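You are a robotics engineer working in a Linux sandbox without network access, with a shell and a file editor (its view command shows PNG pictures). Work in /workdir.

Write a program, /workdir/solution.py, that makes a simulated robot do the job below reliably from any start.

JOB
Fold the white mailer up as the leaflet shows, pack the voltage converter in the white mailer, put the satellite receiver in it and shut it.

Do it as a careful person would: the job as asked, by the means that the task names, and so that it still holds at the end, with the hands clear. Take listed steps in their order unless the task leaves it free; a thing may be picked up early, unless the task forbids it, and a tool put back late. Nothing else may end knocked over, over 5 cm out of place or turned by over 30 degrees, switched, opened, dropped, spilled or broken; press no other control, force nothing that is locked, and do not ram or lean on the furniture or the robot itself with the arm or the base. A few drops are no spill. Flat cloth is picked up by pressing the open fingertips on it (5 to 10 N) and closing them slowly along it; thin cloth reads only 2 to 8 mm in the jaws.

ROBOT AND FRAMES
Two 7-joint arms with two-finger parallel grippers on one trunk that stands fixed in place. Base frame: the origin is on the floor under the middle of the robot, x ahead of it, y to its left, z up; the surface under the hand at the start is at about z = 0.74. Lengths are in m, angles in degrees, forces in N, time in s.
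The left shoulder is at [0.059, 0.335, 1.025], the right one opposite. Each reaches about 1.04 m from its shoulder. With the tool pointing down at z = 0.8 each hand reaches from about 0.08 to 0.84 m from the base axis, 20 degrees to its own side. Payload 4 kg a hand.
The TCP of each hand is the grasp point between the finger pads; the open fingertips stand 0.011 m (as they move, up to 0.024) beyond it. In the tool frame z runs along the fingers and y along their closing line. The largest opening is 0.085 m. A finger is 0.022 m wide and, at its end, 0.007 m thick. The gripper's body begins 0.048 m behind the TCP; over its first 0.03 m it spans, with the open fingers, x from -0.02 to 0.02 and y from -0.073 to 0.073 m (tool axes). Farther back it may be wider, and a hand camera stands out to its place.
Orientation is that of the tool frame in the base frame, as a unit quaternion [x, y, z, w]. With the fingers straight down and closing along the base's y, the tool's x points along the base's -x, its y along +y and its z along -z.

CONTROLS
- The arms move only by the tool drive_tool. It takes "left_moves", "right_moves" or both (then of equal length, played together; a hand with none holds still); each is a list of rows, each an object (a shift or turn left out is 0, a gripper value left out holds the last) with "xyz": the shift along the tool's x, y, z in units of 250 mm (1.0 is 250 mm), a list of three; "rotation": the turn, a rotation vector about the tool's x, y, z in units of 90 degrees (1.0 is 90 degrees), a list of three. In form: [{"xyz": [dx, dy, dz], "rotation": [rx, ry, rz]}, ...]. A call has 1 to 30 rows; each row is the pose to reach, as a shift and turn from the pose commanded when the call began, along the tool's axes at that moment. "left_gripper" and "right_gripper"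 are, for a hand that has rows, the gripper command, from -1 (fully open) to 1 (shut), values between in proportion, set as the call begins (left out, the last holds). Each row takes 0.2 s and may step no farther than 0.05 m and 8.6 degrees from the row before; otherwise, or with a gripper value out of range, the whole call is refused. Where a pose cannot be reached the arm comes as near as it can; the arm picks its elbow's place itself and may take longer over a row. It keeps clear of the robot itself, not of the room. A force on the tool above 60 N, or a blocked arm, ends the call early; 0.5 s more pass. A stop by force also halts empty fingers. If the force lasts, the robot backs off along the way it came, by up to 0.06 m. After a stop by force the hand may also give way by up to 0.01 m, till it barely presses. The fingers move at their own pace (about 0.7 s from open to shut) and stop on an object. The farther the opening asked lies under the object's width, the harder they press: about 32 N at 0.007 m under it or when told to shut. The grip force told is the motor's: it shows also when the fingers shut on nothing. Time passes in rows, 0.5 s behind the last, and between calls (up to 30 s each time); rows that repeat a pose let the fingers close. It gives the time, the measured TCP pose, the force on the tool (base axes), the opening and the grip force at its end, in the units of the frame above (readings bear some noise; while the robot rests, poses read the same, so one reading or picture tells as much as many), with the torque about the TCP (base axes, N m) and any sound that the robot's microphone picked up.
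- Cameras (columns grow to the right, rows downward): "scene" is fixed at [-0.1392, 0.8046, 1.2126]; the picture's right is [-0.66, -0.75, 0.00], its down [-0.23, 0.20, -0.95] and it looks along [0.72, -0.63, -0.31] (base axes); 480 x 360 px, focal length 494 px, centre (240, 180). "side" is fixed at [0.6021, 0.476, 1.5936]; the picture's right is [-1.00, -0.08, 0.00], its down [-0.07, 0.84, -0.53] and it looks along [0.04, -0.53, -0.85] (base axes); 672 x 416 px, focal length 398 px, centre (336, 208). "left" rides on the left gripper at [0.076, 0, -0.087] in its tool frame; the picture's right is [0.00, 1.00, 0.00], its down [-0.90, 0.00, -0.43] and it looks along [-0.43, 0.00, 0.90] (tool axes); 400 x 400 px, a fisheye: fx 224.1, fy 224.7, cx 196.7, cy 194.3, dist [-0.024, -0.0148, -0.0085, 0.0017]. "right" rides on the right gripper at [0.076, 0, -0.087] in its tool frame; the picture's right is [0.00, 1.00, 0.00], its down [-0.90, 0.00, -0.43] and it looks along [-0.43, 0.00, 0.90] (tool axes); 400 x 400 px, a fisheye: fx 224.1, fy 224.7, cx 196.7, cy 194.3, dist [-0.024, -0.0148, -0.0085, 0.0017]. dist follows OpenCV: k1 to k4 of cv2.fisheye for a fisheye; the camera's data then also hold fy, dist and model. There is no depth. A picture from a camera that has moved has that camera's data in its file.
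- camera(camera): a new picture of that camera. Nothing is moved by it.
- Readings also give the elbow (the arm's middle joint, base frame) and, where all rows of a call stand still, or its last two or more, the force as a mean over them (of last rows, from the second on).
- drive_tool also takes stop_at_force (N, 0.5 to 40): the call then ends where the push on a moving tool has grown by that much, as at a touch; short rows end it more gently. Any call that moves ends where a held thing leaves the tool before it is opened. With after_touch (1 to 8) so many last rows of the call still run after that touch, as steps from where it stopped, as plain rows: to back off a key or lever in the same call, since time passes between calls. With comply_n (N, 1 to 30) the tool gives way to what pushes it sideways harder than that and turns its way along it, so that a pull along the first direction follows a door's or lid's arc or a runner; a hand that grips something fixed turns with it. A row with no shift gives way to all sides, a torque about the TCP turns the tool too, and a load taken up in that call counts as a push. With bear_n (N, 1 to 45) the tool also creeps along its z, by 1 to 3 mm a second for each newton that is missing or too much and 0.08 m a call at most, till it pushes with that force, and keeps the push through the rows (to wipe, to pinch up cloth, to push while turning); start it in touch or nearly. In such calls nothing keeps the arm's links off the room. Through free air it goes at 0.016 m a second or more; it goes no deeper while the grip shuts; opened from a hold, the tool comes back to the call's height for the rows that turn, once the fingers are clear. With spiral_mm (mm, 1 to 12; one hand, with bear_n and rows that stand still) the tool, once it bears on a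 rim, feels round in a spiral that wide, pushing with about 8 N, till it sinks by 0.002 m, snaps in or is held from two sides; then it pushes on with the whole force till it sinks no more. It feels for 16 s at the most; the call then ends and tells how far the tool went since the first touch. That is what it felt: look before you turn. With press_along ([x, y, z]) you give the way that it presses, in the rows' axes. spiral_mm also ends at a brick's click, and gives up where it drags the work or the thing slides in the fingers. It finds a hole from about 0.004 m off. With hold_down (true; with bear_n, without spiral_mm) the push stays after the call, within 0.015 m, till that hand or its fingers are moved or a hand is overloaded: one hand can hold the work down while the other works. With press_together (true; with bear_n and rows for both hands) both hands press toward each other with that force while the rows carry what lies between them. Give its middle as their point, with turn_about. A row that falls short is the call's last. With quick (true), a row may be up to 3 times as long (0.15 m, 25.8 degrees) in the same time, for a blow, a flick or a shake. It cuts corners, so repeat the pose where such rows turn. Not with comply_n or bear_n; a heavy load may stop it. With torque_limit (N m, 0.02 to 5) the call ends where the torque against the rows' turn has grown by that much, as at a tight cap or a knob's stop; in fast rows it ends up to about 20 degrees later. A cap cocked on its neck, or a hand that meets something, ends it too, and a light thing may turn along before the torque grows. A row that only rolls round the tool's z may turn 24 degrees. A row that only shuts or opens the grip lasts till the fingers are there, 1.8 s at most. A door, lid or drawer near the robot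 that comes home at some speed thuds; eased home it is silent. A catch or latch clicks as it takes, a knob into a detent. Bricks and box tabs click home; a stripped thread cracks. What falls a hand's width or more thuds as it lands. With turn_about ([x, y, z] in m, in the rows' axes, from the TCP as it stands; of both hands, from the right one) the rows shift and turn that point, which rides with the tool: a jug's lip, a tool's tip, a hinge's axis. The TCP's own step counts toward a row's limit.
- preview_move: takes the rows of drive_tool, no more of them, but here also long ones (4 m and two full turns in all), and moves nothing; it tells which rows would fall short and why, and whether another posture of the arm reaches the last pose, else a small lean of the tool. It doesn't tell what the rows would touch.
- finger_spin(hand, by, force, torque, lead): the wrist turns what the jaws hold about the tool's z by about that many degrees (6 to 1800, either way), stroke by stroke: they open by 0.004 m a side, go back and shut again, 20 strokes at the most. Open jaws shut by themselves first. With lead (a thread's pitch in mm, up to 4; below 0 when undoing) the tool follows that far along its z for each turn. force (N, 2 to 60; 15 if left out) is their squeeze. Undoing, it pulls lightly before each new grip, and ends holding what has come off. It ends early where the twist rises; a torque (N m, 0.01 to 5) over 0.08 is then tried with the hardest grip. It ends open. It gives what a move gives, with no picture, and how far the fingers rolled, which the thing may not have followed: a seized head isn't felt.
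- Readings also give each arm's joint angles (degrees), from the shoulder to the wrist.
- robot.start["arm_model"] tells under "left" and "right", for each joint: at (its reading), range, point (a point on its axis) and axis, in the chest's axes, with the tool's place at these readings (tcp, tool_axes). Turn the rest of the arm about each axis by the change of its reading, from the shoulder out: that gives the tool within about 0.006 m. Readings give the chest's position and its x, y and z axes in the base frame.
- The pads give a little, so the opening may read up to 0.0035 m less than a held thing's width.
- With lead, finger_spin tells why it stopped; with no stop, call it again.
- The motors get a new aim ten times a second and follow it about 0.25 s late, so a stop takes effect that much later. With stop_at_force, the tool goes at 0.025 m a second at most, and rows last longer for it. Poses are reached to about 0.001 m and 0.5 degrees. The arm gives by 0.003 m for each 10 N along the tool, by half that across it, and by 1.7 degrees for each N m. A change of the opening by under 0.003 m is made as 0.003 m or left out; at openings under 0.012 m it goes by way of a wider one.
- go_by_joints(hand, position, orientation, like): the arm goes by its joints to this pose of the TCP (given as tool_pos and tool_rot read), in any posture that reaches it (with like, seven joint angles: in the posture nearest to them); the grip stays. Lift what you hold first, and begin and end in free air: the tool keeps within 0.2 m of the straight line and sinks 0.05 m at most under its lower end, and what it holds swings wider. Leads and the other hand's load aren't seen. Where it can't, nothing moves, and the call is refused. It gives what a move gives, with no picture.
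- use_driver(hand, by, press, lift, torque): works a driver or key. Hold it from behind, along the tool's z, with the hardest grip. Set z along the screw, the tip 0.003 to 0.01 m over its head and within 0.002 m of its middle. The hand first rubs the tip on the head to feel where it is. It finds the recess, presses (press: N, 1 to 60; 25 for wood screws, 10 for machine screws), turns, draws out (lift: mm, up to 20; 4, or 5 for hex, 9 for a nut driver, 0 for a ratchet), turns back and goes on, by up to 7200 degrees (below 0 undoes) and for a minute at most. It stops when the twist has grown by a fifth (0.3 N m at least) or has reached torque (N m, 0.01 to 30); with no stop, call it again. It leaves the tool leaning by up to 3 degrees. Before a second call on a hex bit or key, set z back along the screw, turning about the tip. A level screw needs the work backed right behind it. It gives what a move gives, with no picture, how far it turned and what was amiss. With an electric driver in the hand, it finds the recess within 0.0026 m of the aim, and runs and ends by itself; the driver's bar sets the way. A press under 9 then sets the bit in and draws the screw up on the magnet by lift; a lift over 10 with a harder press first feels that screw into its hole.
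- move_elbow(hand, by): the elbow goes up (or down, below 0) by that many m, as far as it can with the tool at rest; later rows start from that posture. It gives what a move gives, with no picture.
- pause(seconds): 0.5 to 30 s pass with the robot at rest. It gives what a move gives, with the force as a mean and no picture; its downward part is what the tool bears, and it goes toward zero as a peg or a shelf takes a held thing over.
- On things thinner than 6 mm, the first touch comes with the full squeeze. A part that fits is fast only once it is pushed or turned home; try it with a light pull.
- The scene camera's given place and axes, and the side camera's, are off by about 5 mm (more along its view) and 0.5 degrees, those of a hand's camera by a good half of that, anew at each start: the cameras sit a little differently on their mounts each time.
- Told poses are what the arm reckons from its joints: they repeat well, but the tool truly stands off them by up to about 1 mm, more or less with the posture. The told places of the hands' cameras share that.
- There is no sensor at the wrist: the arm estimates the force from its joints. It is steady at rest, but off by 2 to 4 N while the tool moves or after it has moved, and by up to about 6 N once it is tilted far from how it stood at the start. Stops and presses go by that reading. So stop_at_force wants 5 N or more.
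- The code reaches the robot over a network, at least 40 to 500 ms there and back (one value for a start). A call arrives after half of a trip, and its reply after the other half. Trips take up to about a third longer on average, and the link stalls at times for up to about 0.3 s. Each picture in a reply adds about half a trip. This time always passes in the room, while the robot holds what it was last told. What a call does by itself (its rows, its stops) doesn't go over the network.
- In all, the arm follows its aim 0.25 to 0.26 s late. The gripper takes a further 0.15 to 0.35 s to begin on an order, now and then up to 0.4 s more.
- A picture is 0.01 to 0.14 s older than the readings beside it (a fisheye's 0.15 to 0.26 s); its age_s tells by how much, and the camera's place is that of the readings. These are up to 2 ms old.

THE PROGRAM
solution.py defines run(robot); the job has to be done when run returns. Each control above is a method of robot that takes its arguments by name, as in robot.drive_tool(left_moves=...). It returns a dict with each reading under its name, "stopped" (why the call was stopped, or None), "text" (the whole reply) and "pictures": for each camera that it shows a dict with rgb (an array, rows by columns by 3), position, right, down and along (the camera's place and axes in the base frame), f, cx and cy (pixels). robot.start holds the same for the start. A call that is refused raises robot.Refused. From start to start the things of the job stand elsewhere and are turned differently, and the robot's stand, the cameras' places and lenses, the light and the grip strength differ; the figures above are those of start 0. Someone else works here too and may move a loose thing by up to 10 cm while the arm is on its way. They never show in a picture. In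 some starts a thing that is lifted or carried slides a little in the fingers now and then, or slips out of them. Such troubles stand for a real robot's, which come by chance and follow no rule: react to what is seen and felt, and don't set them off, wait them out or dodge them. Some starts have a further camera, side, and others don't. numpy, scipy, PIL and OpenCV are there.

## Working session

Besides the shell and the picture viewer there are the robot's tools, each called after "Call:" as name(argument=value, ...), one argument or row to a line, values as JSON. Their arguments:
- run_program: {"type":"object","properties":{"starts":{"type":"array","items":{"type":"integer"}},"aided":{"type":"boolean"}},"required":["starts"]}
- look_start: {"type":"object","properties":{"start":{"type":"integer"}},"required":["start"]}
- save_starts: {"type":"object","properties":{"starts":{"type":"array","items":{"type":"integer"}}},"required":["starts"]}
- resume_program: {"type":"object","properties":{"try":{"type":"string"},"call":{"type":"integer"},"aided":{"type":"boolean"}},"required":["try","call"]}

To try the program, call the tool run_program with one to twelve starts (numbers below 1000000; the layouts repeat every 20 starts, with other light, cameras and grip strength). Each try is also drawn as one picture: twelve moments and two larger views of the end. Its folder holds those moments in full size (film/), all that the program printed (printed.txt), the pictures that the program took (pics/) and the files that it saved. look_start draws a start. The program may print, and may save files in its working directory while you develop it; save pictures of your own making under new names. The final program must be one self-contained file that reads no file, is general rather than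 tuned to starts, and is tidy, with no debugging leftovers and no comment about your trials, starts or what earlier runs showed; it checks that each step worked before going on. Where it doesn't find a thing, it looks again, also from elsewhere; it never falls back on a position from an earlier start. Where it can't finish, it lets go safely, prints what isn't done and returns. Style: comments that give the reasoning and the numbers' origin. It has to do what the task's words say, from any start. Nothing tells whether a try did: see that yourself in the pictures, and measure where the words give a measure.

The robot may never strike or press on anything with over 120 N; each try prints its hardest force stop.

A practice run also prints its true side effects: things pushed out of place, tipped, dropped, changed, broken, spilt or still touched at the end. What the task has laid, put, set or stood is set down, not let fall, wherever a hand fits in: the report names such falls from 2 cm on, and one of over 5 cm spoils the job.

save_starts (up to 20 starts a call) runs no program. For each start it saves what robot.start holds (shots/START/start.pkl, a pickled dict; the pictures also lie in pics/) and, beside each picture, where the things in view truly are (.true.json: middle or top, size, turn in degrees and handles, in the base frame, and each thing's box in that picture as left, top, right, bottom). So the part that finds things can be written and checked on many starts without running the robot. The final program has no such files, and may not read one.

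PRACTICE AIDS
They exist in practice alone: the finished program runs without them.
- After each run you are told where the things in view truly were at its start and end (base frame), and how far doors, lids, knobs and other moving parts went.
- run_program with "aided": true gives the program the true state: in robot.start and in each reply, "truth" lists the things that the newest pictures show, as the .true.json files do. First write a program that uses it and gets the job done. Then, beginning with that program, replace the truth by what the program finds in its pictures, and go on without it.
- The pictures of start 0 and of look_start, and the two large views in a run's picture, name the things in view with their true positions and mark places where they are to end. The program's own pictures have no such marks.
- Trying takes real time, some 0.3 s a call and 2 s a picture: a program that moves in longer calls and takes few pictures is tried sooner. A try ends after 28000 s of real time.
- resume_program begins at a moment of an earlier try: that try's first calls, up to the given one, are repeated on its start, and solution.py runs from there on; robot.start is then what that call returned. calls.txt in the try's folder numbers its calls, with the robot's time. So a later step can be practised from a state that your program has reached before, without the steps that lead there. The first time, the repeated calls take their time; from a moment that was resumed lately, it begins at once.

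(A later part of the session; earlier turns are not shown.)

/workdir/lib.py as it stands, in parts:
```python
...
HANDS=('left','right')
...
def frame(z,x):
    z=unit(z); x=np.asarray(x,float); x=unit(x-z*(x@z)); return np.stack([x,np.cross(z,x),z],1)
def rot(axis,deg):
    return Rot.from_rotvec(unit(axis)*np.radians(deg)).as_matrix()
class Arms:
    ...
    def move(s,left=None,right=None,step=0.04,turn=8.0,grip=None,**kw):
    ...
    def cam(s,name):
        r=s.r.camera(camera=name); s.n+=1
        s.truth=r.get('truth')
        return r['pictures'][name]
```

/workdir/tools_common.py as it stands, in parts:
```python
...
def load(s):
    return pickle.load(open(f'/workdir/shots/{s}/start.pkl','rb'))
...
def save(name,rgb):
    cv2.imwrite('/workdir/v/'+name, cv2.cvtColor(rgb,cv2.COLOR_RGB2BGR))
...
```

Call:
run_program(
  starts=[6],
  aided=true,
)

```text
start 6: the program ran to its end; ended at 19 s after 17 calls; force stops 0; side effects: none; picture: runs/002_start6/film.png
truly, at the start (base frame, m): white mailer middle [0.382, 0.066, 0.741], turned -80.0 degrees; voltage converter middle [0.53, -0.381, 0.761], turned -14.0 degrees; white mailer inside top [0.386, 0.067, 0.743], turned -80.0 degrees; satellite receiver middle [0.554, -0.289, 0.761], turned -14.0 degrees; small work board middle [0.542, -0.335, 0.746], turned -14.0 degrees; white mailer front wall middle [0.299, 0.052, 0.741], turned to 0.0 degrees (shut 90.0, open 0.0); white mailer right outer wall middle [0.403, -0.056, 0.741], turned to -0.0 degrees (shut 90.0, open 0.0); white mailer back wall middle [0.465, 0.081, 0.741], turned to -0.0 degrees (shut 90.0, open 0.0); white mailer right front ear middle [0.32, -0.06, 0.741], turned to -0.0 degrees (shut 90.0, open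 0.0); white mailer right back ear middle [0.483, -0.032, 0.741], turned to 0.0 degrees (shut 90.0, open 0.0); white mailer right wall top middle [0.409, -0.089, 0.741], turned to 0.0 degrees (shut 90.0, open 0.0); white mailer left outer wall middle [0.36, 0.188, 0.741], turned to -0.0 degrees (shut 90.0, open 0.0); white mailer left front ear middle [0.28, 0.164, 0.741], turned to -0.0 degrees (shut 90.0, open 0.0); white mailer right inner wall middle [0.415, -0.122, 0.741], turned to 0.0 degrees (shut 90.0, open 0.0); white mailer left back ear middle [0.444, 0.192, 0.741], turned to 0.0 degrees (shut 90.0, open 0.0); white mailer lid middle [0.547, 0.095, 0.741], turned to -0.0 degrees (shut 90.0, open 0.0)
truly, at the end (base frame, m): white mailer middle [0.382, 0.066, 0.741], turned -80.0 degrees; voltage converter middle [0.53, -0.381, 0.761], turned -14.0 degrees; white mailer inside top [0.386, 0.067, 0.743], turned -80.0 degrees; satellite receiver middle [0.554, -0.289, 0.761], turned -14.0 degrees; white mailer left inner wall middle [0.349, 0.254, 0.741], turned to 0.0 degrees (shut 90.0, open 0.0); white mailer left back ear middle [0.444, 0.192, 0.741], turned to 0.0 degrees (shut 90.0, open 0.0); white mailer left wall top middle [0.354, 0.222, 0.741], turned to 0.0 degrees (shut 90.0, open 0.0); white mailer left lid wing middle [0.529, 0.198, 0.741], turned to 0.0 degrees (shut 90.0, open 0.0); white mailer left outer wall middle [0.36, 0.188, 0.741], turned to -0.0 degrees (shut 90.0, open 0.0); green work shorts middle [0.582, 0.481, 0.773], its own corners (two of the hem, then the upper outer ends) [[0.572, 0.435, 0.741], [0.701, 0.444, 0.741], [0.7, 0.548, 0.745], [0.552, 0.574, 0.742]], the middle of its top edge [0.658, 0.501, 0.741], 18%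 lying open; white mailer left front ear middle [0.28, 0.164, 0.741], turned to -0.0 degrees (shut 90.0, open 0.0); white mailer back wall middle [0.465, 0.081, 0.741], turned to -0.0 degrees (shut 90.0, open 0.0); white mailer lid middle [0.547, 0.095, 0.741], turned to -0.0 degrees (shut 90.0, open 0.0); white mailer right inner wall middle [0.415, -0.122, 0.741], turned to 0.0 degrees (shut 90.0, open 0.0); white mailer tuck flap middle [0.625, 0.109, 0.741], turned to -0.0 degrees (shut 90.0, open 0.0); white mailer right wall top middle [0.409, -0.089, 0.741], turned to 0.0 degrees (shut 90.0, open 0.0)
truly, parts that move: white mailer front wall turns from 90 (shut) to 0 (open) degrees: 0 at the start, 0 to 0 on the way, 0 at the end; white mailer right outer wall turns from 90 (shut) to 0 (open) degrees: -0 at the start, -0 to -0 on the way, -0 at the end; white mailer back wall turns from 90 (shut) to 0 (open) degrees: -0 at the start, -0 to -0 on the way, -0 at the end; white mailer right front ear turns from 90 (shut) to 0 (open) degrees: -0 at the start, -0 to -0 on the way, -0 at the end; white mailer right back ear turns from 90 (shut) to 0 (open) degrees: 0 at the start, 0 to 0 on the way, 0 at the end; white mailer right wall top turns from 90 (shut) to 0 (open) degrees: 0 at the start, 0 to 0 on the way, 0 at the end; white mailer left outer wall turns from 90 (shut) to 0 (open) degrees: -0 at the start, -0 to -0 on the way, -0 at the end; white mailer left front ear turns from 90 (shut) to 0 (open) degrees: -0 at the start, -0 to -0 on the way, -0 at the end
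'axis': [0.98, 0.17, 0.0], 'pivot': [0.354, 0.225, 0.741], 'now': 0.0, 'shut_open': [90.0, 0.0]}, {'name': 'white mailer left back ear', 'centre': [0.444, 0.192, 0.741], 'handles': [[0.437, 0.21, 0.741]], 'moves': 'turns', 'axis': [0.98, 0.17, 0.0], 'pivot': [0.45, 0.169, 0.741], 'now': 0.0, 'shut_open': [90.0, 0.0]}, {'name': 'white mailer left wall top', 'centre': [0.354, 0.222, 0.741], 'moves': 'turns', 'axis': [0.98, 0.17, 0.0], 'pivot': [0.355, 0.218, 0.741], 'now': 0.0, 'shut_open': [90.0, 0.0]}, {'name': 'white mailer left lid wing', 'centre': [0.529, 0.198, 0.741], 'handles': [[0.536, 0.221, 0.741]], 'moves': 'turns', 'axis': [0.98, 0.17, 0.0], 'pivot': [0.531, 0.176, 0.741], 'now': 0.0, 'shut_open': [90.0, 0.0]}, {'name': 'white mailer left outer wall', 'centre': [0.36, 0.188, 0.741], 'moves': 'turns', 'axis': [0.98, 0.17, 0.0], 'pivot': [0.366, 0.158, 0.741], 'now': -0.0, 'shut_open': [90.0, 0.0]}, {'name': 'green work shorts', 'centre': [0.582, 0.481, 0.773], 'corners': [[0.477, 0.536, 0.741], [0.508, 0.388, 0.774], [0.731, 0.443, 0.742], [0.706, 0.562, 0.743]], 'top_z': 0.855, 'own_corners': [[0.572, 0.435, 0.741], [0.701, 0.444, 0.741], [0.7, 0.548, 0.745], [0.552, 0.574, 0.742]], 'lies_open': 0.18, 'neck': [0.658, 0.501, 0.741]}, {'name': 'white mailer left front ear', 'centre': [0.28, 0.164, 0.741], 'handles': [[0.281, 0.182, 0.741]], 'moves': 'turns', 'axis': [0.98, 0.17, 0.0], 'pivot': [0.282, 0.14, 0.741], 'now': -0.0, 'shut_open': [90.0, 0.0]}, {'name': 'white mailer back wall', 'centre': [0.465, 0.081, 0.741], 'moves': 'turns', 'axis': [0.17, -0.98, 0.0], 'pivot': [0.435, 0.075, 0.741], 'now': -0.0, 'shut_open': [90.0, 0.0]}, {'name': 'white mailer lid', 'centre': [0.547, 0.095, 0.741], 'moves': 'turns', 'axis': [0.17, -0.98, 0.0], 'pivot': [0.495, 0.086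, 0.741], 'now': -0.0, 'shut_open': [90.0, 0.0]}, {'name': 'white mailer right inner wall', 'centre': [0.415, -0.122, 0.741], 'handles': [[0.419, -0.144, 0.741]], 'moves': 'turns', 'axis': [-0.98, -0.17, 0.0], 'pivot': [0.41, -0.093, 0.741], 'now': 0.0, 'shut_open': [90.0, 0.0]}, {'name': 'white mailer tuck flap', 'centre': [0.625, 0.109, 0.741], 'handles': [[0.643, 0.112, 0.741]], 'moves': 'turns', 'axis': [0.17, -0.98, 0.0], 'pivot': [0.598, 0.104, 0.741], 'now': -0.0, 'shut_open': [90.0, 0.0]}, {'name': 'white mailer right wall top', 'centre': [0.409, -0.089, 0.741], 'moves': 'turns', 'axis': [-0.98, -0.17, 0.0], 'pivot': [0.408, -0.086, 0.741], 'now': 0.0, 'shut_open': [90.0, 0.0]}]
```

```bash
cd /workdir; ls runs/002_start6 runs/002_start6/*/; cut -c1-260 runs/002_start6/printed.txt; cat runs/002_start6/calls.txt | cut -c1-200
```

```text
runs/002_start6:
calls.txt
film
film.png
pics
printed.txt
solution.py

runs/002_start6/film/:
00_0s.png
01_0s.png
02_7s.png
03_7s.png
04_11s.png
05_11s.png
06_17s.png
07_17s.png
08_19s.png
09_19s.png
10_19s.png
11_19s.png

runs/002_start6/pics/:
000_left.json
000_left.png
000_right.json
000_right.png
000_scene.json
000_scene.png
000_side.json
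000_side.png
002_left.json
002_left.png
004_left.json
004_left.png
007_left.json
007_left.png
009_left.json
009_left.png
012_scene.json
012_scene.png
013_left.json
013_left.png
019_scene.json
019_scene.png
[1] look t=2.9 stop=None 
     l p=[0.6596 0.1197 0.93  ] err=[-0.4 -0.3  0. ] F=[0.8, -0.6, 0.6] w=0.0853 q=[22.7, 37.3, -0.6, 78.9, 11.5, 45.9, 150.4] 
     r p=[ 0.5507 -0.3188  0.9886] err=[ 0.   0.  -0.1] F=[0.1, 0.1, 0.1] w=0.0853 q=[-25.6, 34.7, -46.4, 80.2, 25.2, 75.6, 158.0]
     > left joints allow a turn about the tool's z of: [50.0, -360.0]
[3] look t=4.9 stop=None 
     l p=[0.6203 0.1204 0.8408] err=[0.3 0.4 0.8] F=[0.4, -0.6, 1.5] w=0.0853 q=[26.5, 40.1, 2.9, 93.1, 13.2, 29.2, 145.0] 
     r p=[ 0.5507 -0.3188  0.9887] err=[0. 0. 0.] F=[-0.1, 0.1, 0.2] w=0.0853 q=[-25.6, 34.7, -46.4, 80.2, 25.2, 75.6, 158.0]
     > left joints allow a turn about the tool's z of: [70.0, -360.0]
[5] look t=6.5 stop=None 
     l p=[ 0.6605 -0.0004  0.9301] err=[ 0.5 -0.4  0.1] F=[-0.5, 1.2, 1.5] w=0.0853 q=[34.9, 45.0, 2.7, 63.8, 11.1, 55.0, 141.8] 
     r p=[ 0.5506 -0.3189  0.9888] err=[-0.1 -0.1  0.1] F=[0.1, 0.0, 0.0] w=0.0853 q=[-25.6, 34.7, -46.4, 80.2, 25.2, 75.6, 158.0]
     > left joints allow a turn about the tool's z of: [50.0, -360.0]
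[7] look t=7.8 stop=None 
     l p=[0.6207 0.0001 0.8398] err=[ 0.7  0.1 -0.2] F=[1.2, 0.5, 0.5] w=0.0853 q=[38.1, 46.6, 4.0, 79.1, 14.1, 38.8, 134.5] 
     r p=[ 0.5507 -0.3187  0.9886] err=[ 0.   0.1 -0.1] F=[0.2, 0.2, 0.1] w=0.0853 q=[-25.6, 34.7, -46.4, 80.2, 25.2, 75.6, 158.0]
     > left joints allow a turn about the tool's z of: [70.0, -360.0]
dict_keys(['stopped', 'text', 'time_s', 'left_tool_pos', 'left_tool_rot', 'left_ft_force', 'left_ft_torque', 'left_grip_width', 'left_grasp_force', 'left_joint angles', 'left_elbow', 'right_tool_pos', 'right_tool_rot', 'right_ft_force', 'right_ft_torque', 'rig
[9] closed t=9.7 stop=None 
     l p=[0.45   0.0499 0.9508] err=[ 0.  -0.1  0.8] F=[-0.3, -0.9, 0.7] w=0.0 q=[33.1, 27.9, -3.8, 87.9, 2.2, 64.0, 142.6] 
     r p=[ 0.5507 -0.3187  0.9887] err=[0.  0.1 0. ] F=[0.6, -0.4, 0.0] w=0.0853 q=[-25.6, 34.7, -46.4, 80.2, 25.2, 75.6, 158.0]
     > left joints allow a turn about the tool's z of: [80.0, -360.0]
[10]  t=11.4 stop=None 
     l p=[0.4504 0.0503 0.95  ] err=[0.4 0.3 0. ] F=[-0.2, 0.6, 1.7] w=0.0 q=[33.1, 28.1, -3.8, 87.7, 2.1, 64.3, 142.7] 
     r p=[ 0.4496 -0.1499  1.0202] err=[-0.4  0.1  0.2] F=[0.1, -0.4, 0.2] w=0.0853 q=[-8.8, 25.4, -50.1, 88.6, 20.0, 75.3, 136.3]
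     > right joints allow a turn about the tool's z of: [340.0, -80.0]
[13] over table t=13.8 stop=None 
     l p=[0.4503 0.3302 0.8   ] err=[0.3 0.2 0. ] F=[-0.2, 0.2, 1.1] w=0.0 q=[-14.9, 34.9, -20.6, 115.6, 21.6, 33.1, 159.6] 
     r p=[ 0.4501 -0.1502  1.0204] err=[ 0.1 -0.2  0.4] F=[0.3, -0.5, 0.5] w=0.0853 q=[-8.9, 25.5, -50.1, 88.5, 20.0, 75.4, 136.4]
     > left joints allow a turn about the tool's z of: [60.0, -360.0]
[14] touch t=17.2 stop=stopped in row 15 (left hand): the force on the tool changed by as much as was asked; the commanded pose now lies on the row's line, as far along as the tool got 
     l p=[0.4505 0.33   0.7643] err=[0. 0. 0.] F=[-0.2, 0.2, 0.6] w=0.0 q=[-12.4, 39.3, -17.4, 116.8, 24.7, 27.4, 156.7] 
     r p=[ 0.4501 -0.1502  1.0203] err=[ 0.1 -0.2  0.3] F=[0.0, -0.6, 0.5] w=0.0853 q=[-8.9, 25.5, -50.1, 88.5, 20.0, 75.4, 136.4]
     > left joints allow a turn about the tool's z of: [60.0, -360.0]
     > stopped in row 15 (left hand): the force on the tool changed by as much as was asked; the commanded pose now lies on the row's line, as far along as the tool got
[15] rest t=18.2 stop=None 
     l p=[0.4506 0.3303 0.7643] err=[0.1 0.3 0. ] F=[-0.2, 0.7, -0.3] w=0.0 q=[-12.4, 39.3, -17.4, 116.8, 24.7, 27.3, 156.7] 
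     r p=[ 0.4501 -0.1502  1.0203] err=[ 0.1 -0.2  0.3] F=[-0.1, -0.8, 0.4] w=0.0853 q=[-8.9, 25.5, -50.1, 88.5, 20.0, 75.4, 136.4]
     > left joints allow a turn about the tool's z of: [60.0, -360.0]
[16] up 10 t=19.0 stop=None 
     l p=[0.4499 0.3305 0.7739] err=[-0.6  0.5 -0.4] F=[-0.8, 0.6, 1.7] w=0.0 q=[-13.2, 38.0, -18.4, 116.7, 24.1, 28.8, 157.2] 
     r p=[ 0.4501 -0.1502  1.0203] err=[ 0.1 -0.2  0.3] F=[-0.1, -0.4, 0.3] w=0.0853 q=[-8.9, 25.5, -50.1, 88.5, 20.0, 75.4, 136.4]
     > left joints allow a turn about the tool's z of: [60.0, -360.0]
[{'name': 'white mailer', 'centre': [0.382, 0.066, 0.741], 'size': [0.186, 0.108, 0.003], 'yaw': -80.0, 'tilt': 0, 'foot_top_z': [0.74, 0.743]}, {'name': 'voltage converter', 'centre': [0.53, -0.381, 0.761], 'size': [0.074, 0.052, 0.018], 'yaw': -14.0, 'tilt':
1 2.9 s drive_tool
2 3.0 s camera
3 4.9 s drive_tool
4 5.0 s camera
5 6.5 s drive_tool
6 6.6 s camera
7 7.8 s drive_tool
8 7.9 s camera
9 9.7 s drive_tool
10 11.4 s drive_tool
11 11.4 s camera
12 11.6 s camera
13 13.8 s drive_tool
14 17.2 s drive_tool
15 18.2 s drive_tool
16 19.0 s drive_tool
17 19.0 s camera
```

View /workdir/runs/002_start6/film.png

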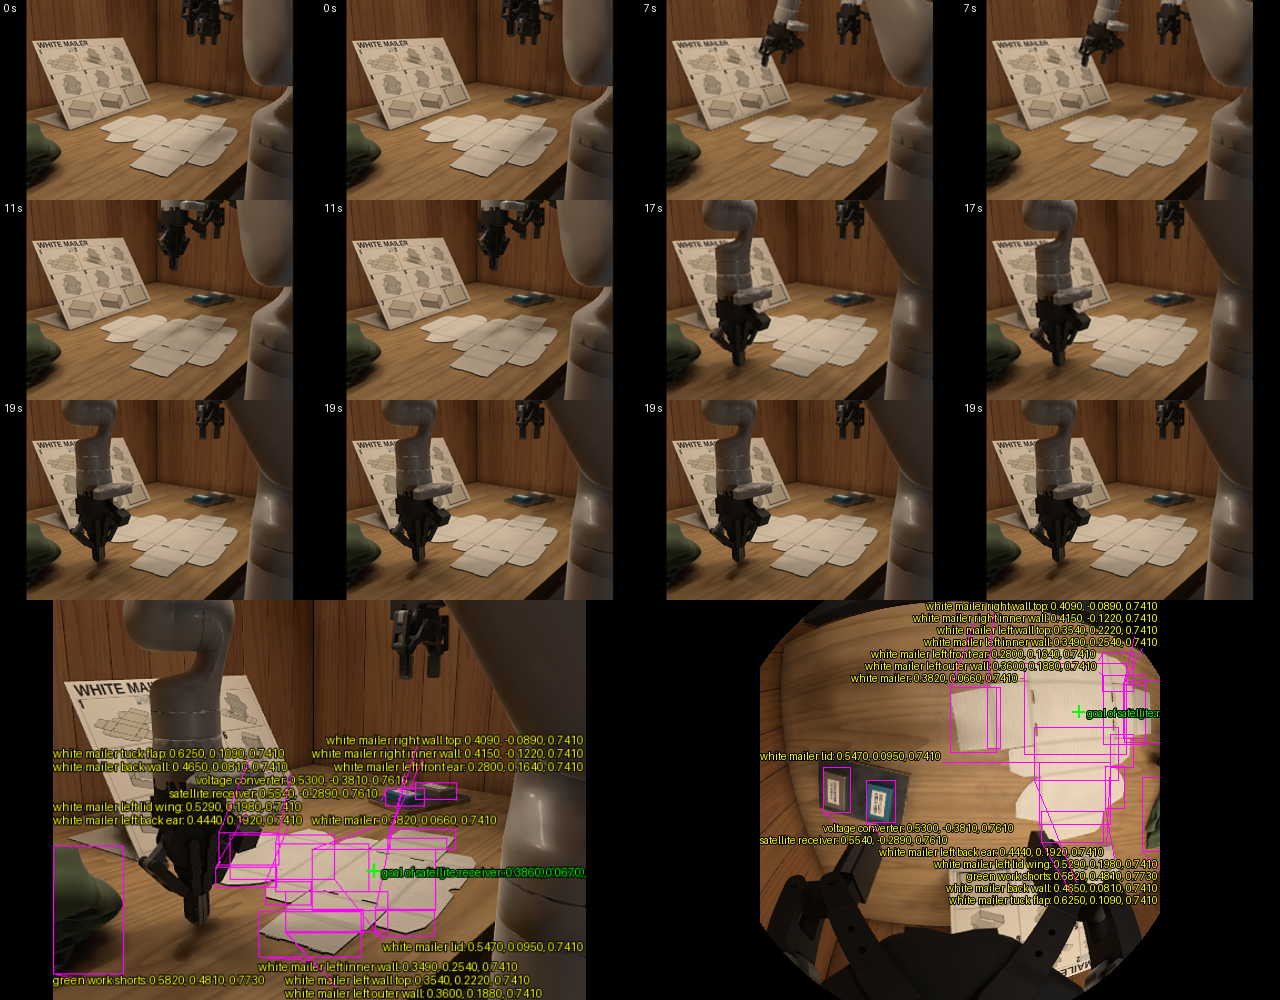

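```bash
cd /workdir; cat >> tools_common.py <<'E'
def loadpic(path):
    p=json.load(open(path+'.json')); p['rgb']=cv2.cvtColor(cv2.imread(path+'.png'),cv2.COLOR_BGR2RGB); return p
E
python3 -c "
from tools_common import *
ims=[]
for n in ('002','007','004','009'):
    p=loadpic(f'runs/002_start6/pics/{n}_left')
    ims.append(cv2.resize(p['rgb'][::-1,::-1],None,fx=2,fy=2,interpolation=cv2.INTER_CUBIC))
save('a.png',np.vstack([np.hstack(ims[:2]),np.hstack(ims[2:])]))
"
```

```text
(no output)
```

View /workdir/v/a.png

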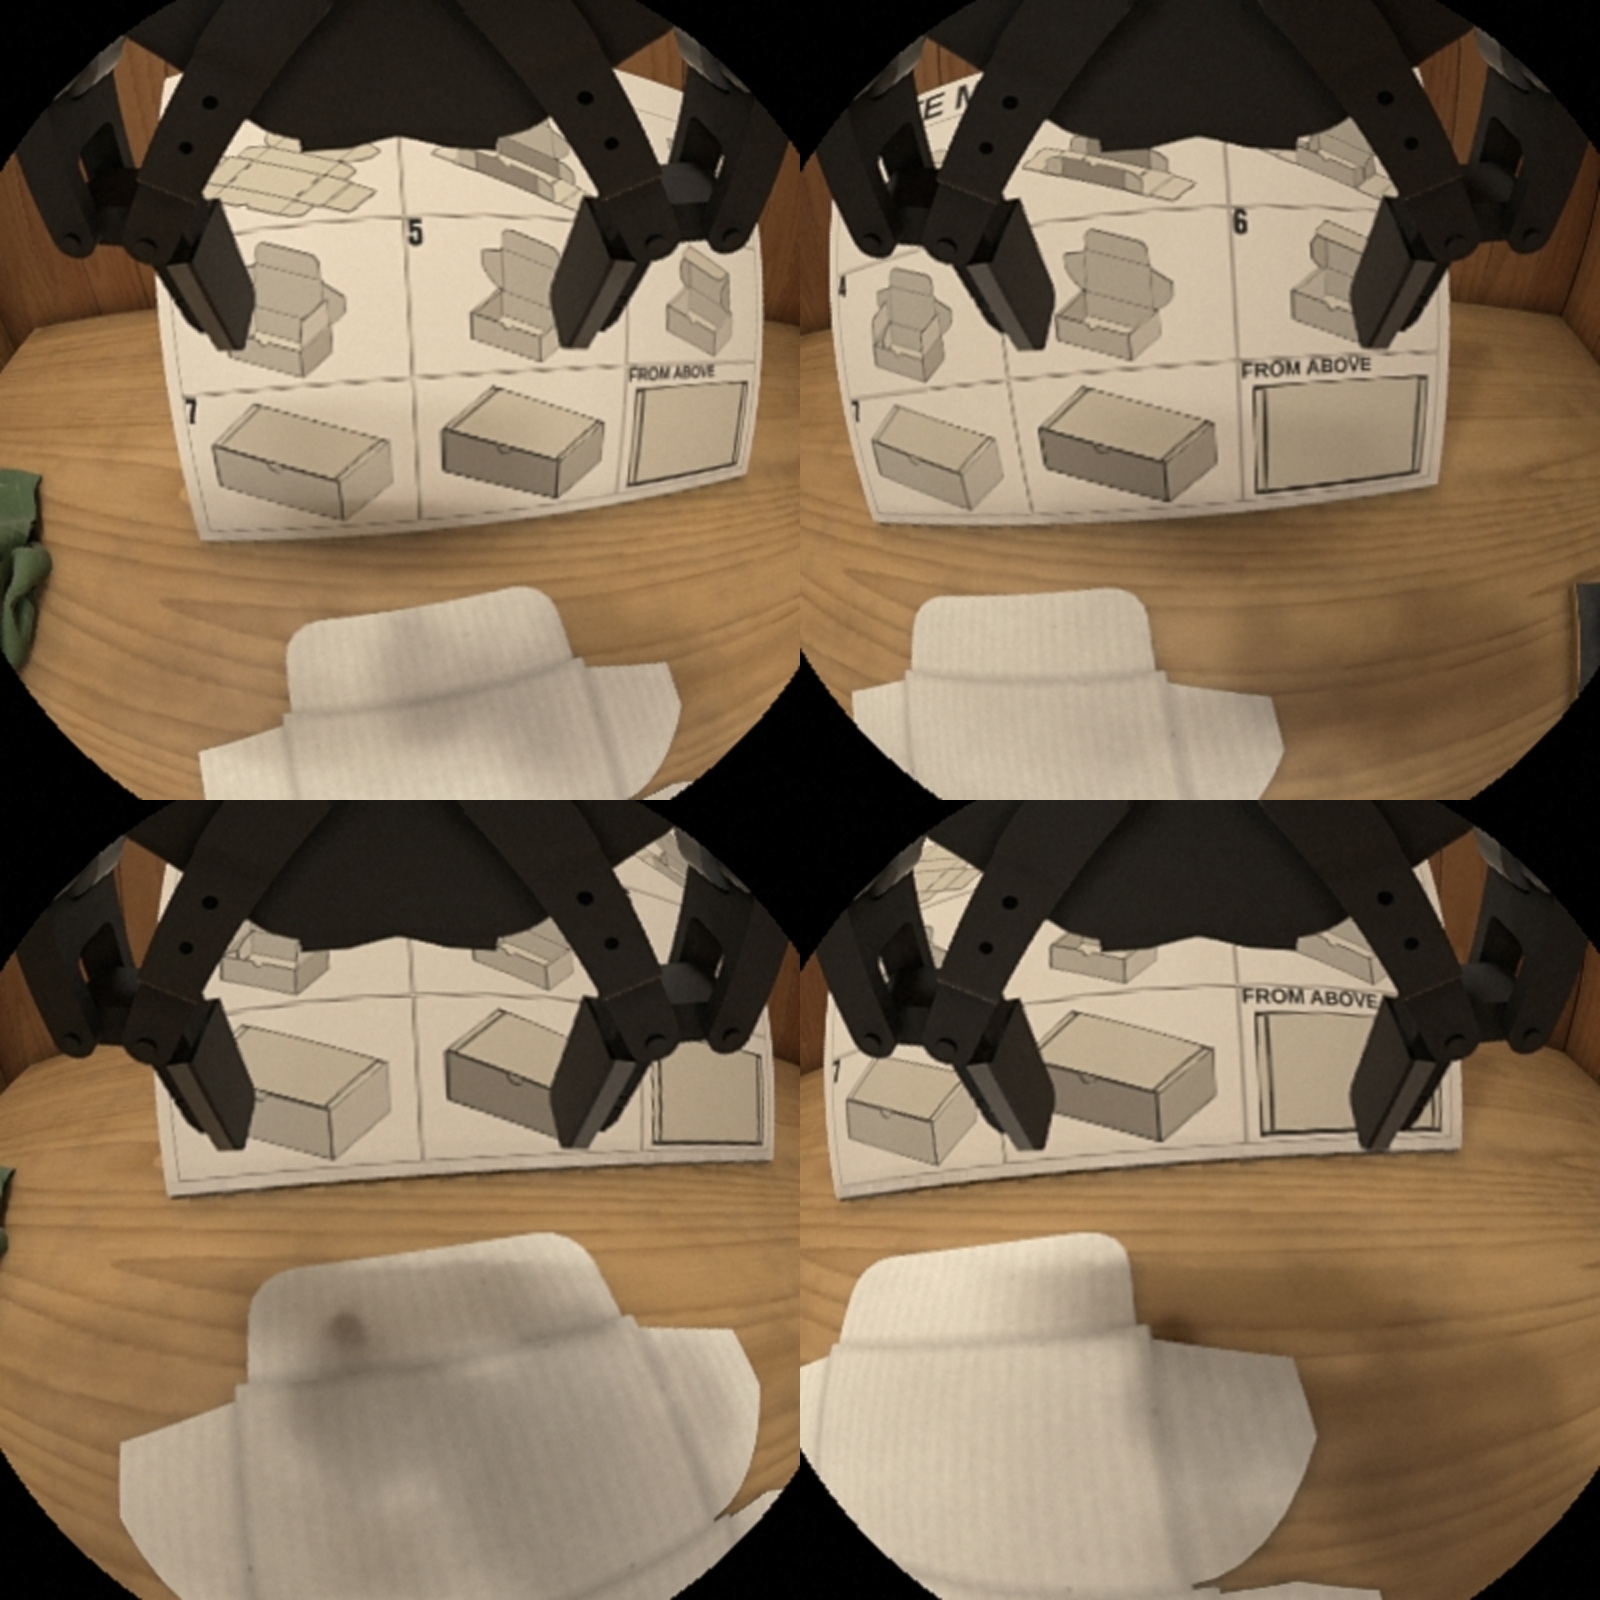

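```bash
cd /workdir; cat >> lib.py <<'E'
TABLE=0.74
class Box:
    def __init__(s,x,y,yaw):
        s.o=np.array([x,y,TABLE]); s.R=rot([0,0,1],yaw); s.yaw=yaw
    def p(s,q): return s.o+s.R@np.asarray(q,float)
    def inv(s,p): return s.R.T@(np.asarray(p)-s.o)
    def pose(s,q,R,tip=(0,0,0.024)):
        Rw=s.R@R
        return s.p(q)-Rw@np.asarray(tip,float),Rw
def truebox(tr):
    t={x['name']:x for x in tr}
    m=t['white mailer']; return Box(m['centre'][0],m['centre'][1],m['yaw'])
def angles(tr):
    out=[]
    for t in tr or []:
        if t['name']=='white mailer': out.insert(0,f"M{t['centre']} {t['yaw']} tilt{t['tilt']}")
        if 'now' in t and abs(t['now'])>0.5: out.append(''.join(w[0] for w in t['name'].split()[2:]).upper()+f"={t['now']}")
    return ' '.join(out)
def brief(A,tag):
    L=A.last
    print(f"[{A.n}] {tag} t={L['time_s']} {'STOP ' if L['stopped'] else ''}",*[f"{h[0]}:F={L[h+'_ft_force']} e={np.round((np.array(L[h+'_tool_pos'])-A.cmd[h][0])*1000,1).tolist()}" for h in HANDS],angles(L.get('truth')))
    for l in L['text'].split('\n'):
        if not (l.startswith(('left_','right_','time_s','chest','left joints allow','right joints allow','truth')) or 'changed by as much' in l): print('     >',l[:300])
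E
cat > exp.py <<'E'
def run(robot):
    A=Arms(robot); B=truebox(robot.start['truth'])
    D=frame([0,0,-1],[-1,0,0])
    T=rot([0,1,0],-55)@D
    for y in (0.14,0.02):
        A.move(left=[(np.array([0.76,y,0.99]),T)]); A.cam('left')
    Dn=frame([0,0,-1],[0,-1,0])
    H=rot([0,1,0],35)@Dn
    A.move(left=[B.pose([-0.05,-0.125,0.10],Dn)],right=[B.pose([0.07,0.03,0.08],H)],grip={'left':0,'right':0}); brief(A,'above')
    A.move(right=[B.pose([0.07,0.03,0.015],H)],left=[B.pose([-0.05,-0.135,0.01],Dn)])
    A.move(right=[B.pose([0.07,0.03,0.0],H)],step=0.003,stop_at_force=6); brief(A,'touch r'); print(A.pose('right'))
    p,R=A.cmd['right']; A.move(right=[(p-[0,0,0.004],R)]); brief(A,'press')
    A.move(left=[B.pose([-0.05,-0.135,-0.005],Dn)],step=0.003,stop_at_force=5); brief(A,'touch l')
    z0=B.inv(A.pose('left')[0])[2]-0.024; print('z0',z0)
    tip=(-0.011,0,0.024)
    A.move(left=[B.pose([-0.05,-0.122,z0+0.0007],Dn,tip)]); brief(A,'skim')
    A.move(left=[B.pose([-0.05,-0.108,z0+0.0007],Dn,tip)],step=0.002,stop_at_force=5); brief(A,'edge')
    v0=B.inv(A.pose('left')[0])[1]+0.011; print('v0',v0)
    A.cam('scene'); A.cam('left')
    L=0.0605; hv=v0+L
    def at(a,r): return B.pose([-0.05,hv-r*np.cos(np.radians(a)),z0+0.0007+r*np.sin(np.radians(a))],Dn,tip)
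    for a in (0,5,10,20,30):
        A.move(left=[at(a,L-0.001-a*0.00003)],step=0.004); brief(A,f'lift {a}')
    A.cam('scene')
    back=B.pose([-0.05,-0.125,0.002],Dn,tip)
    def push(a):
        # finger below the free edge
        if a<=90: return B.pose([-0.05,hv-(L*np.cos(np.radians(a))+0.0015*np.sin(np.radians(a))),0.015 if a<70 else 0.035],Dn,tip)
        r=0.045; t=np.radians(a)
        return B.pose([-0.05,hv-r*np.cos(t)-0.0015*np.sin(t),0.0015+r*np.sin(t)-0.0015*np.cos(t)],Dn,tip)
    A.move(left=[push(45)],step=0.004); brief(A,'45')
    A.move(left=[push(60)],step=0.004); brief(A,'60')
    A.move(left=[back],step=0.01); brief(A,'back'); A.cam('scene')
    for amax in (90,120):
        seq=[a for a in range(50,amax+1,10)]
        A.move(left=[push(a) for a in seq],step=0.01); brief(A,f'fold {amax}'); A.cam('scene'); print(angles(A.truth))
        A.move(left=[push(a) for a in seq[::-1]]+[back],step=0.01); brief(A,'back'); A.cam('scene'); print(angles(A.truth))
        A.last=robot.pause(seconds=5); A.n+=1; brief(A,'pause')
    A.last=robot.pause(seconds=20); A.n+=1; brief(A,'pause')
E
cat lib.py exp.py > solution.py
```

```text
(no output)
```

Call:
run_program(
  starts=[6],
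  aided=true,
)

```text
start 6: the program ran to its end; ended at 75 s after 34 calls; force stops 0; side effects: pm box is still touched; picture: runs/003_start6/film.png
truly, at the start (base frame, m): white mailer middle [0.382, 0.066, 0.741], turned -80.0 degrees; voltage converter middle [0.53, -0.381, 0.761], turned -14.0 degrees; white mailer inside top [0.386, 0.067, 0.743], turned -80.0 degrees; satellite receiver middle [0.554, -0.289, 0.761], turned -14.0 degrees; small work board middle [0.542, -0.335, 0.746], turned -14.0 degrees; white mailer front wall middle [0.299, 0.052, 0.741], turned to 0.0 degrees (shut 90.0, open 0.0); white mailer right outer wall middle [0.403, -0.056, 0.741], turned to -0.0 degrees (shut 90.0, open 0.0); white mailer back wall middle [0.465, 0.081, 0.741], turned to -0.0 degrees (shut 90.0, open 0.0); white mailer right front ear middle [0.32, -0.06, 0.741], turned to -0.0 degrees (shut 90.0, open 0.0); white mailer right back ear middle [0.483, -0.032, 0.741], turned to 0.0 degrees (shut 90.0, open 0.0); white mailer right wall top middle [0.409, -0.089, 0.741], turned to 0.0 degrees (shut 90.0, open 0.0); white mailer left outer wall middle [0.36, 0.188, 0.741], turned to -0.0 degrees (shut 90.0, open 0.0); white mailer left front ear middle [0.28, 0.164, 0.741], turned to -0.0 degrees (shut 90.0, open 0.0); white mailer right inner wall middle [0.415, -0.122, 0.741], turned to 0.0 degrees (shut 90.0, open 0.0); white mailer left back ear middle [0.444, 0.192, 0.741], turned to 0.0 degrees (shut 90.0, open 0.0); white mailer lid middle [0.547, 0.095, 0.741], turned to -0.0 degrees (shut 90.0, open 0.0)
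truly, at the end (base frame, m): white mailer middle [0.389, 0.068, 0.741], turned -83.0 degrees; voltage converter middle [0.53, -0.381, 0.761], turned -14.0 degrees; white mailer inside top [0.393, 0.068, 0.743], turned -83.0 degrees; satellite receiver middle [0.554, -0.289, 0.761], turned -14.0 degrees; white mailer right outer wall middle [0.404, -0.055, 0.741], turned to 0.0 degrees (shut 90.0, open 0.0); white mailer right back ear middle [0.486, -0.035, 0.742], turned to 0.0 degrees (shut 90.0, open 0.0); white mailer front wall middle [0.305, 0.057, 0.742], turned to 0.2 degrees (shut 90.0, open 0.0); white mailer right wall top middle [0.408, -0.089, 0.741], turned to -0.0 degrees (shut 90.0, open 0.0); white mailer left front ear middle [0.293, 0.17, 0.742], turned to 0.0 degrees (shut 90.0, open 0.0); white mailer back wall middle [0.473, 0.078, 0.741], turned to -0.0 degrees (shut 90.0, open 0.0); white mailer right inner wall middle [0.413, -0.122, 0.741], turned to 0.0 degrees (shut 90.0, open 0.0); white mailer right front ear middle [0.321, -0.055, 0.742], turned to 0.0 degrees (shut 90.0, open 0.0); white mailer right lid wing middle [0.568, -0.015, 0.742], turned to 0.0 degrees (shut 90.0, open 0.0); white mailer lid middle [0.555, 0.088, 0.741], turned to 0.0 degrees (shut 90.0, open 0.0); white mailer left outer wall middle [0.374, 0.191, 0.741], turned to -0.0 degrees (shut 90.0, open 0.0); white mailer left wall top middle [0.37, 0.224, 0.741], turned to -0.0 degrees (shut 90.0, open 0.0)
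truly, parts that move: white mailer front wall turns from 90 (shut) to 0 (open) degrees: 0 at the start, 0 to 0.2 on the way, 0.2 at the end; white mailer right outer wall turns from 90 (shut) to 0 (open) degrees: -0 at the start, -0 to -0 on the way, 0 at the end; white mailer back wall turns from 90 (shut) to 0 (open) degrees: -0 at the start, -0 to -0 on the way, -0 at the end; white mailer right front ear turns from 90 (shut) to 0 (open) degrees: -0 at the start, -0 to -0 on the way, 0 at the end; white mailer right back ear turns from 90 (shut) to 0 (open) degrees: 0 at the start, 0 to 0 on the way, 0 at the end; white mailer right wall top turns from 90 (shut) to 0 (open) degrees: 0 at the start, 0 to 0 on the way, -0 at the end; white mailer left outer wall turns from 90 (shut) to 0 (open) degrees: -0 at the start, -0 to -0 on the way, -0 at the end; white mailer left front ear turns from 90 (shut) to 0 (open) degrees: -0 at the start, -0 to -0 on the way, 0 at the end
-0.1, 4.0] M[0.382, 0.066, 0.741] -80.0 tilt0
z0 0.00019999999999999532
[10] skim t=15.2  l:F=[-0.2, 1.0, 1.3] e=[1.2, -0.6, -0.5] r:F=[0.2, 2.0, 1.2] e=[0.0, -0.1, 4.0] M[0.382, 0.066, 0.741] -80.0 tilt0
[11] edge t=17.2  l:F=[-2.5, 1.4, 1.3] e=[0.7, -0.6, 0.2] r:F=[2.1, 1.6, 1.0] e=[0.7, -0.6, 4.3] M[0.388, 0.067, 0.742] -82.0 tilt0
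v0 -0.10743578170245442
[14] lift 0 t=18.2  l:F=[-2.1, 0.7, 1.3] e=[0.6, -0.3, 0.4] r:F=[1.8, 1.7, 1.0] e=[0.3, -0.4, 4.4] M[0.389, 0.067, 0.741] -83.0 tilt0
[15] lift 5 t=19.9  l:F=[-1.0, 0.3, 1.5] e=[0.1, 0.3, -0.2] r:F=[1.5, 1.8, 1.2] e=[0.3, -0.3, 4.1] M[0.389, 0.068, 0.741] -83.0 tilt0
[16] lift 10 t=20.9  l:F=[0.5, 0.0, 0.7] e=[-0.0, 0.4, -0.1] r:F=[1.5, 1.8, 1.2] e=[0.3, -0.3, 4.1] M[0.389, 0.068, 0.741] -83.0 tilt0
[17] lift 20 t=22.0  l:F=[0.1, -0.5, 0.6] e=[-0.2, 0.3, -0.5] r:F=[1.4, 1.9, 1.1] e=[0.3, -0.3, 4.1] M[0.389, 0.068, 0.741] -83.0 tilt0
[18] lift 30 t=23.2  l:F=[0.8, -0.9, 0.0] e=[0.6, 0.0, 0.8] r:F=[1.3, 1.9, 1.2] e=[0.3, -0.3, 4.1] M[0.389, 0.068, 0.741] -83.0 tilt0
[20] 45 t=24.8  l:F=[0.7, 0.1, 0.9] e=[-0.4, 0.6, -0.3] r:F=[1.4, 1.8, 1.1] e=[0.3, -0.3, 4.1] M[0.389, 0.068, 0.741] -83.0 tilt0
[21] 60 t=26.2  l:F=[-0.9, -0.1, 0.8] e=[-0.2, 0.4, 0.2] r:F=[1.4, 1.7, 1.2] e=[0.2, -0.3, 4.1] M[0.389, 0.068, 0.741] -83.0 tilt0
[22] back t=28.5  l:F=[1.0, 0.5, 0.6] e=[1.2, -0.4, 0.2] r:F=[1.3, 1.8, 1.1] e=[0.2, -0.3, 4.1] M[0.389, 0.068, 0.741] -83.0 tilt0
[24] fold 90 t=31.8  l:F=[0.4, 1.7, 2.0] e=[0.7, -0.6, -0.2] r:F=[1.3, 1.7, 1.4] e=[0.2, -0.3, 4.1] M[0.389, 0.068, 0.741] -83.0 tilt0
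M[0.389, 0.068, 0.741] -83.0 tilt0
[26] back t=35.2  l:F=[-1.0, 1.0, 0.0] e=[0.3, -0.9, 0.6] r:F=[1.2, 1.7, 1.2] e=[0.2, -0.3, 4.1] M[0.389, 0.068, 0.741] -83.0 tilt0
M[0.389, 0.068, 0.741] -83.0 tilt0
[28] pause t=40.9  l:F=[-0.3, 1.3, 0.7] e=[0.5, -0.2, -0.1] r:F=[1.3, 2.0, 1.1] e=[0.2, -0.3, 4.1] M[0.389, 0.068, 0.741] -83.0 tilt0
[29] fold 120 t=44.9  l:F=[-0.4, 0.3, 1.2] e=[1.0, 0.0, 0.2] r:F=[1.3, 2.2, 0.9] e=[0.2, -0.3, 4.1] M[0.389, 0.068, 0.741] -83.0 tilt0
M[0.389, 0.068, 0.741] -83.0 tilt0
[31] back t=49.2  l:F=[-0.3, 0.3, 0.4] e=[0.1, -0.1, 0.3] r:F=[1.3, 2.1, 1.1] e=[0.2, -0.3, 4.1] M[0.389, 0.068, 0.741] -83.0 tilt0
M[0.389, 0.068, 0.741] -83.0 tilt0
[33] pause t=54.8  l:F=[-0.4, 0.5, 0.3] e=[0.5, -0.2, 0.5] r:F=[1.2, 1.9, 1.2] e=[0.2, -0.3, 4.1] M[0.389, 0.068, 0.741] -83.0 tilt0
[34] pause t=75.4  l:F=[-0.3, 0.4, 0.3] e=[0.5, -0.2, 0.5] r:F=[1.0, 1.9, 1.1] e=[0.2, -0.3, 4.1] M[0.389, 0.068, 0.741] -83.0 tilt0
```

```bash
cd /workdir; head -12 runs/003_start6/printed.txt | cut -c1-250; python3 -c "
from tools_common import *
import os
print(sorted(os.listdir('runs/003_start6/pics')))
fs=sorted(f for f in glob.glob('runs/003_start6/pics/*left.png'))[1:]
ims=[cv2.resize(loadpic(f[:-4])['rgb'][::-1,::-1][60:260],None,fx=2,fy=2,interpolation=cv2.INTER_CUBIC) for f in fs[:2]]
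f=sorted(glob.glob('runs/003_start6/pics/*scene.png'))[1]
b=[cv2.resize(loadpic(f[:-4])['rgb'],(800,600)),cv2.resize(loadpic(fs[2][:-4])['rgb'][100:],(800,600))]
save('a.png',np.vstack([np.hstack(ims),np.hstack(b)]))
"
```

```text
[5] above t=9.2  l:F=[0.4, 0.2, 1.5] e=[0.7, -0.4, 0.4] r:F=[1.0, 1.4, -0.9] e=[-0.6, -0.3, 0.5] M[0.382, 0.066, 0.741] -80.0 tilt0
[7] touch r t=12.1 STOP  l:F=[-0.3, 0.6, 2.0] e=[0.7, -0.2, -0.2] r:F=[0.7, 1.3, 1.2] e=[0.0, 0.0, 0.0] M[0.382, 0.066, 0.741] -80.0 tilt0
(array([ 0.4261, -0.0112,  0.7654]), array([[-0.9843, -0.1428, -0.1036],
       [-0.1763,  0.806 ,  0.5651],
       [ 0.0028,  0.5745, -0.8185]]))
[8] press t=12.9  l:F=[-0.2, 0.6, 2.1] e=[0.7, -0.3, -0.1] r:F=[-0.7, 0.5, 6.8] e=[0.1, 0.0, 3.5] M[0.382, 0.066, 0.741] -80.0 tilt0
[9] touch l t=14.5 STOP  l:F=[-0.3, 1.1, 2.2] e=[0.0, 0.0, 0.0] r:F=[0.6, 1.8, 1.1] e=[0.0, -0.1, 4.0] M[0.382, 0.066, 0.741] -80.0 tilt0
z0 0.00019999999999999532
[10] skim t=15.2  l:F=[-0.2, 1.0, 1.3] e=[1.2, -0.6, -0.5] r:F=[0.2, 2.0, 1.2] e=[0.0, -0.1, 4.0] M[0.382, 0.066, 0.741] -80.0 tilt0
[11] edge t=17.2  l:F=[-2.5, 1.4, 1.3] e=[0.7, -0.6, 0.2] r:F=[2.1, 1.6, 1.0] e=[0.7, -0.6, 4.3] M[0.388, 0.067, 0.742] -82.0 tilt0
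v0 -0.10743578170245442
[14] lift 0 t=18.2  l:F=[-2.1, 0.7, 1.3] e=[0.6, -0.3, 0.4] r:F=[1.8, 1.7, 1.0] e=[0.3, -0.4, 4.4] M[0.389, 0.067, 0.741] -83.0 tilt0
['000_left.json', '000_left.png', '000_right.json', '000_right.png', '000_scene.json', '000_scene.png', '000_side.json', '000_side.png', '002_left.json', '002_left.png', '004_left.json', '004_left.png', '015_scene.json', '015_scene.png', '016_left.json', '016_left.png', '023_scene.json', '023_scene.png', '028_scene.json', '028_scene.png', '030_scene.json', '030_scene.png', '032_scene.json', '032_scene.png', '036_scene.json', '036_scene.png', '038_scene.json', '038_scene.png']
```

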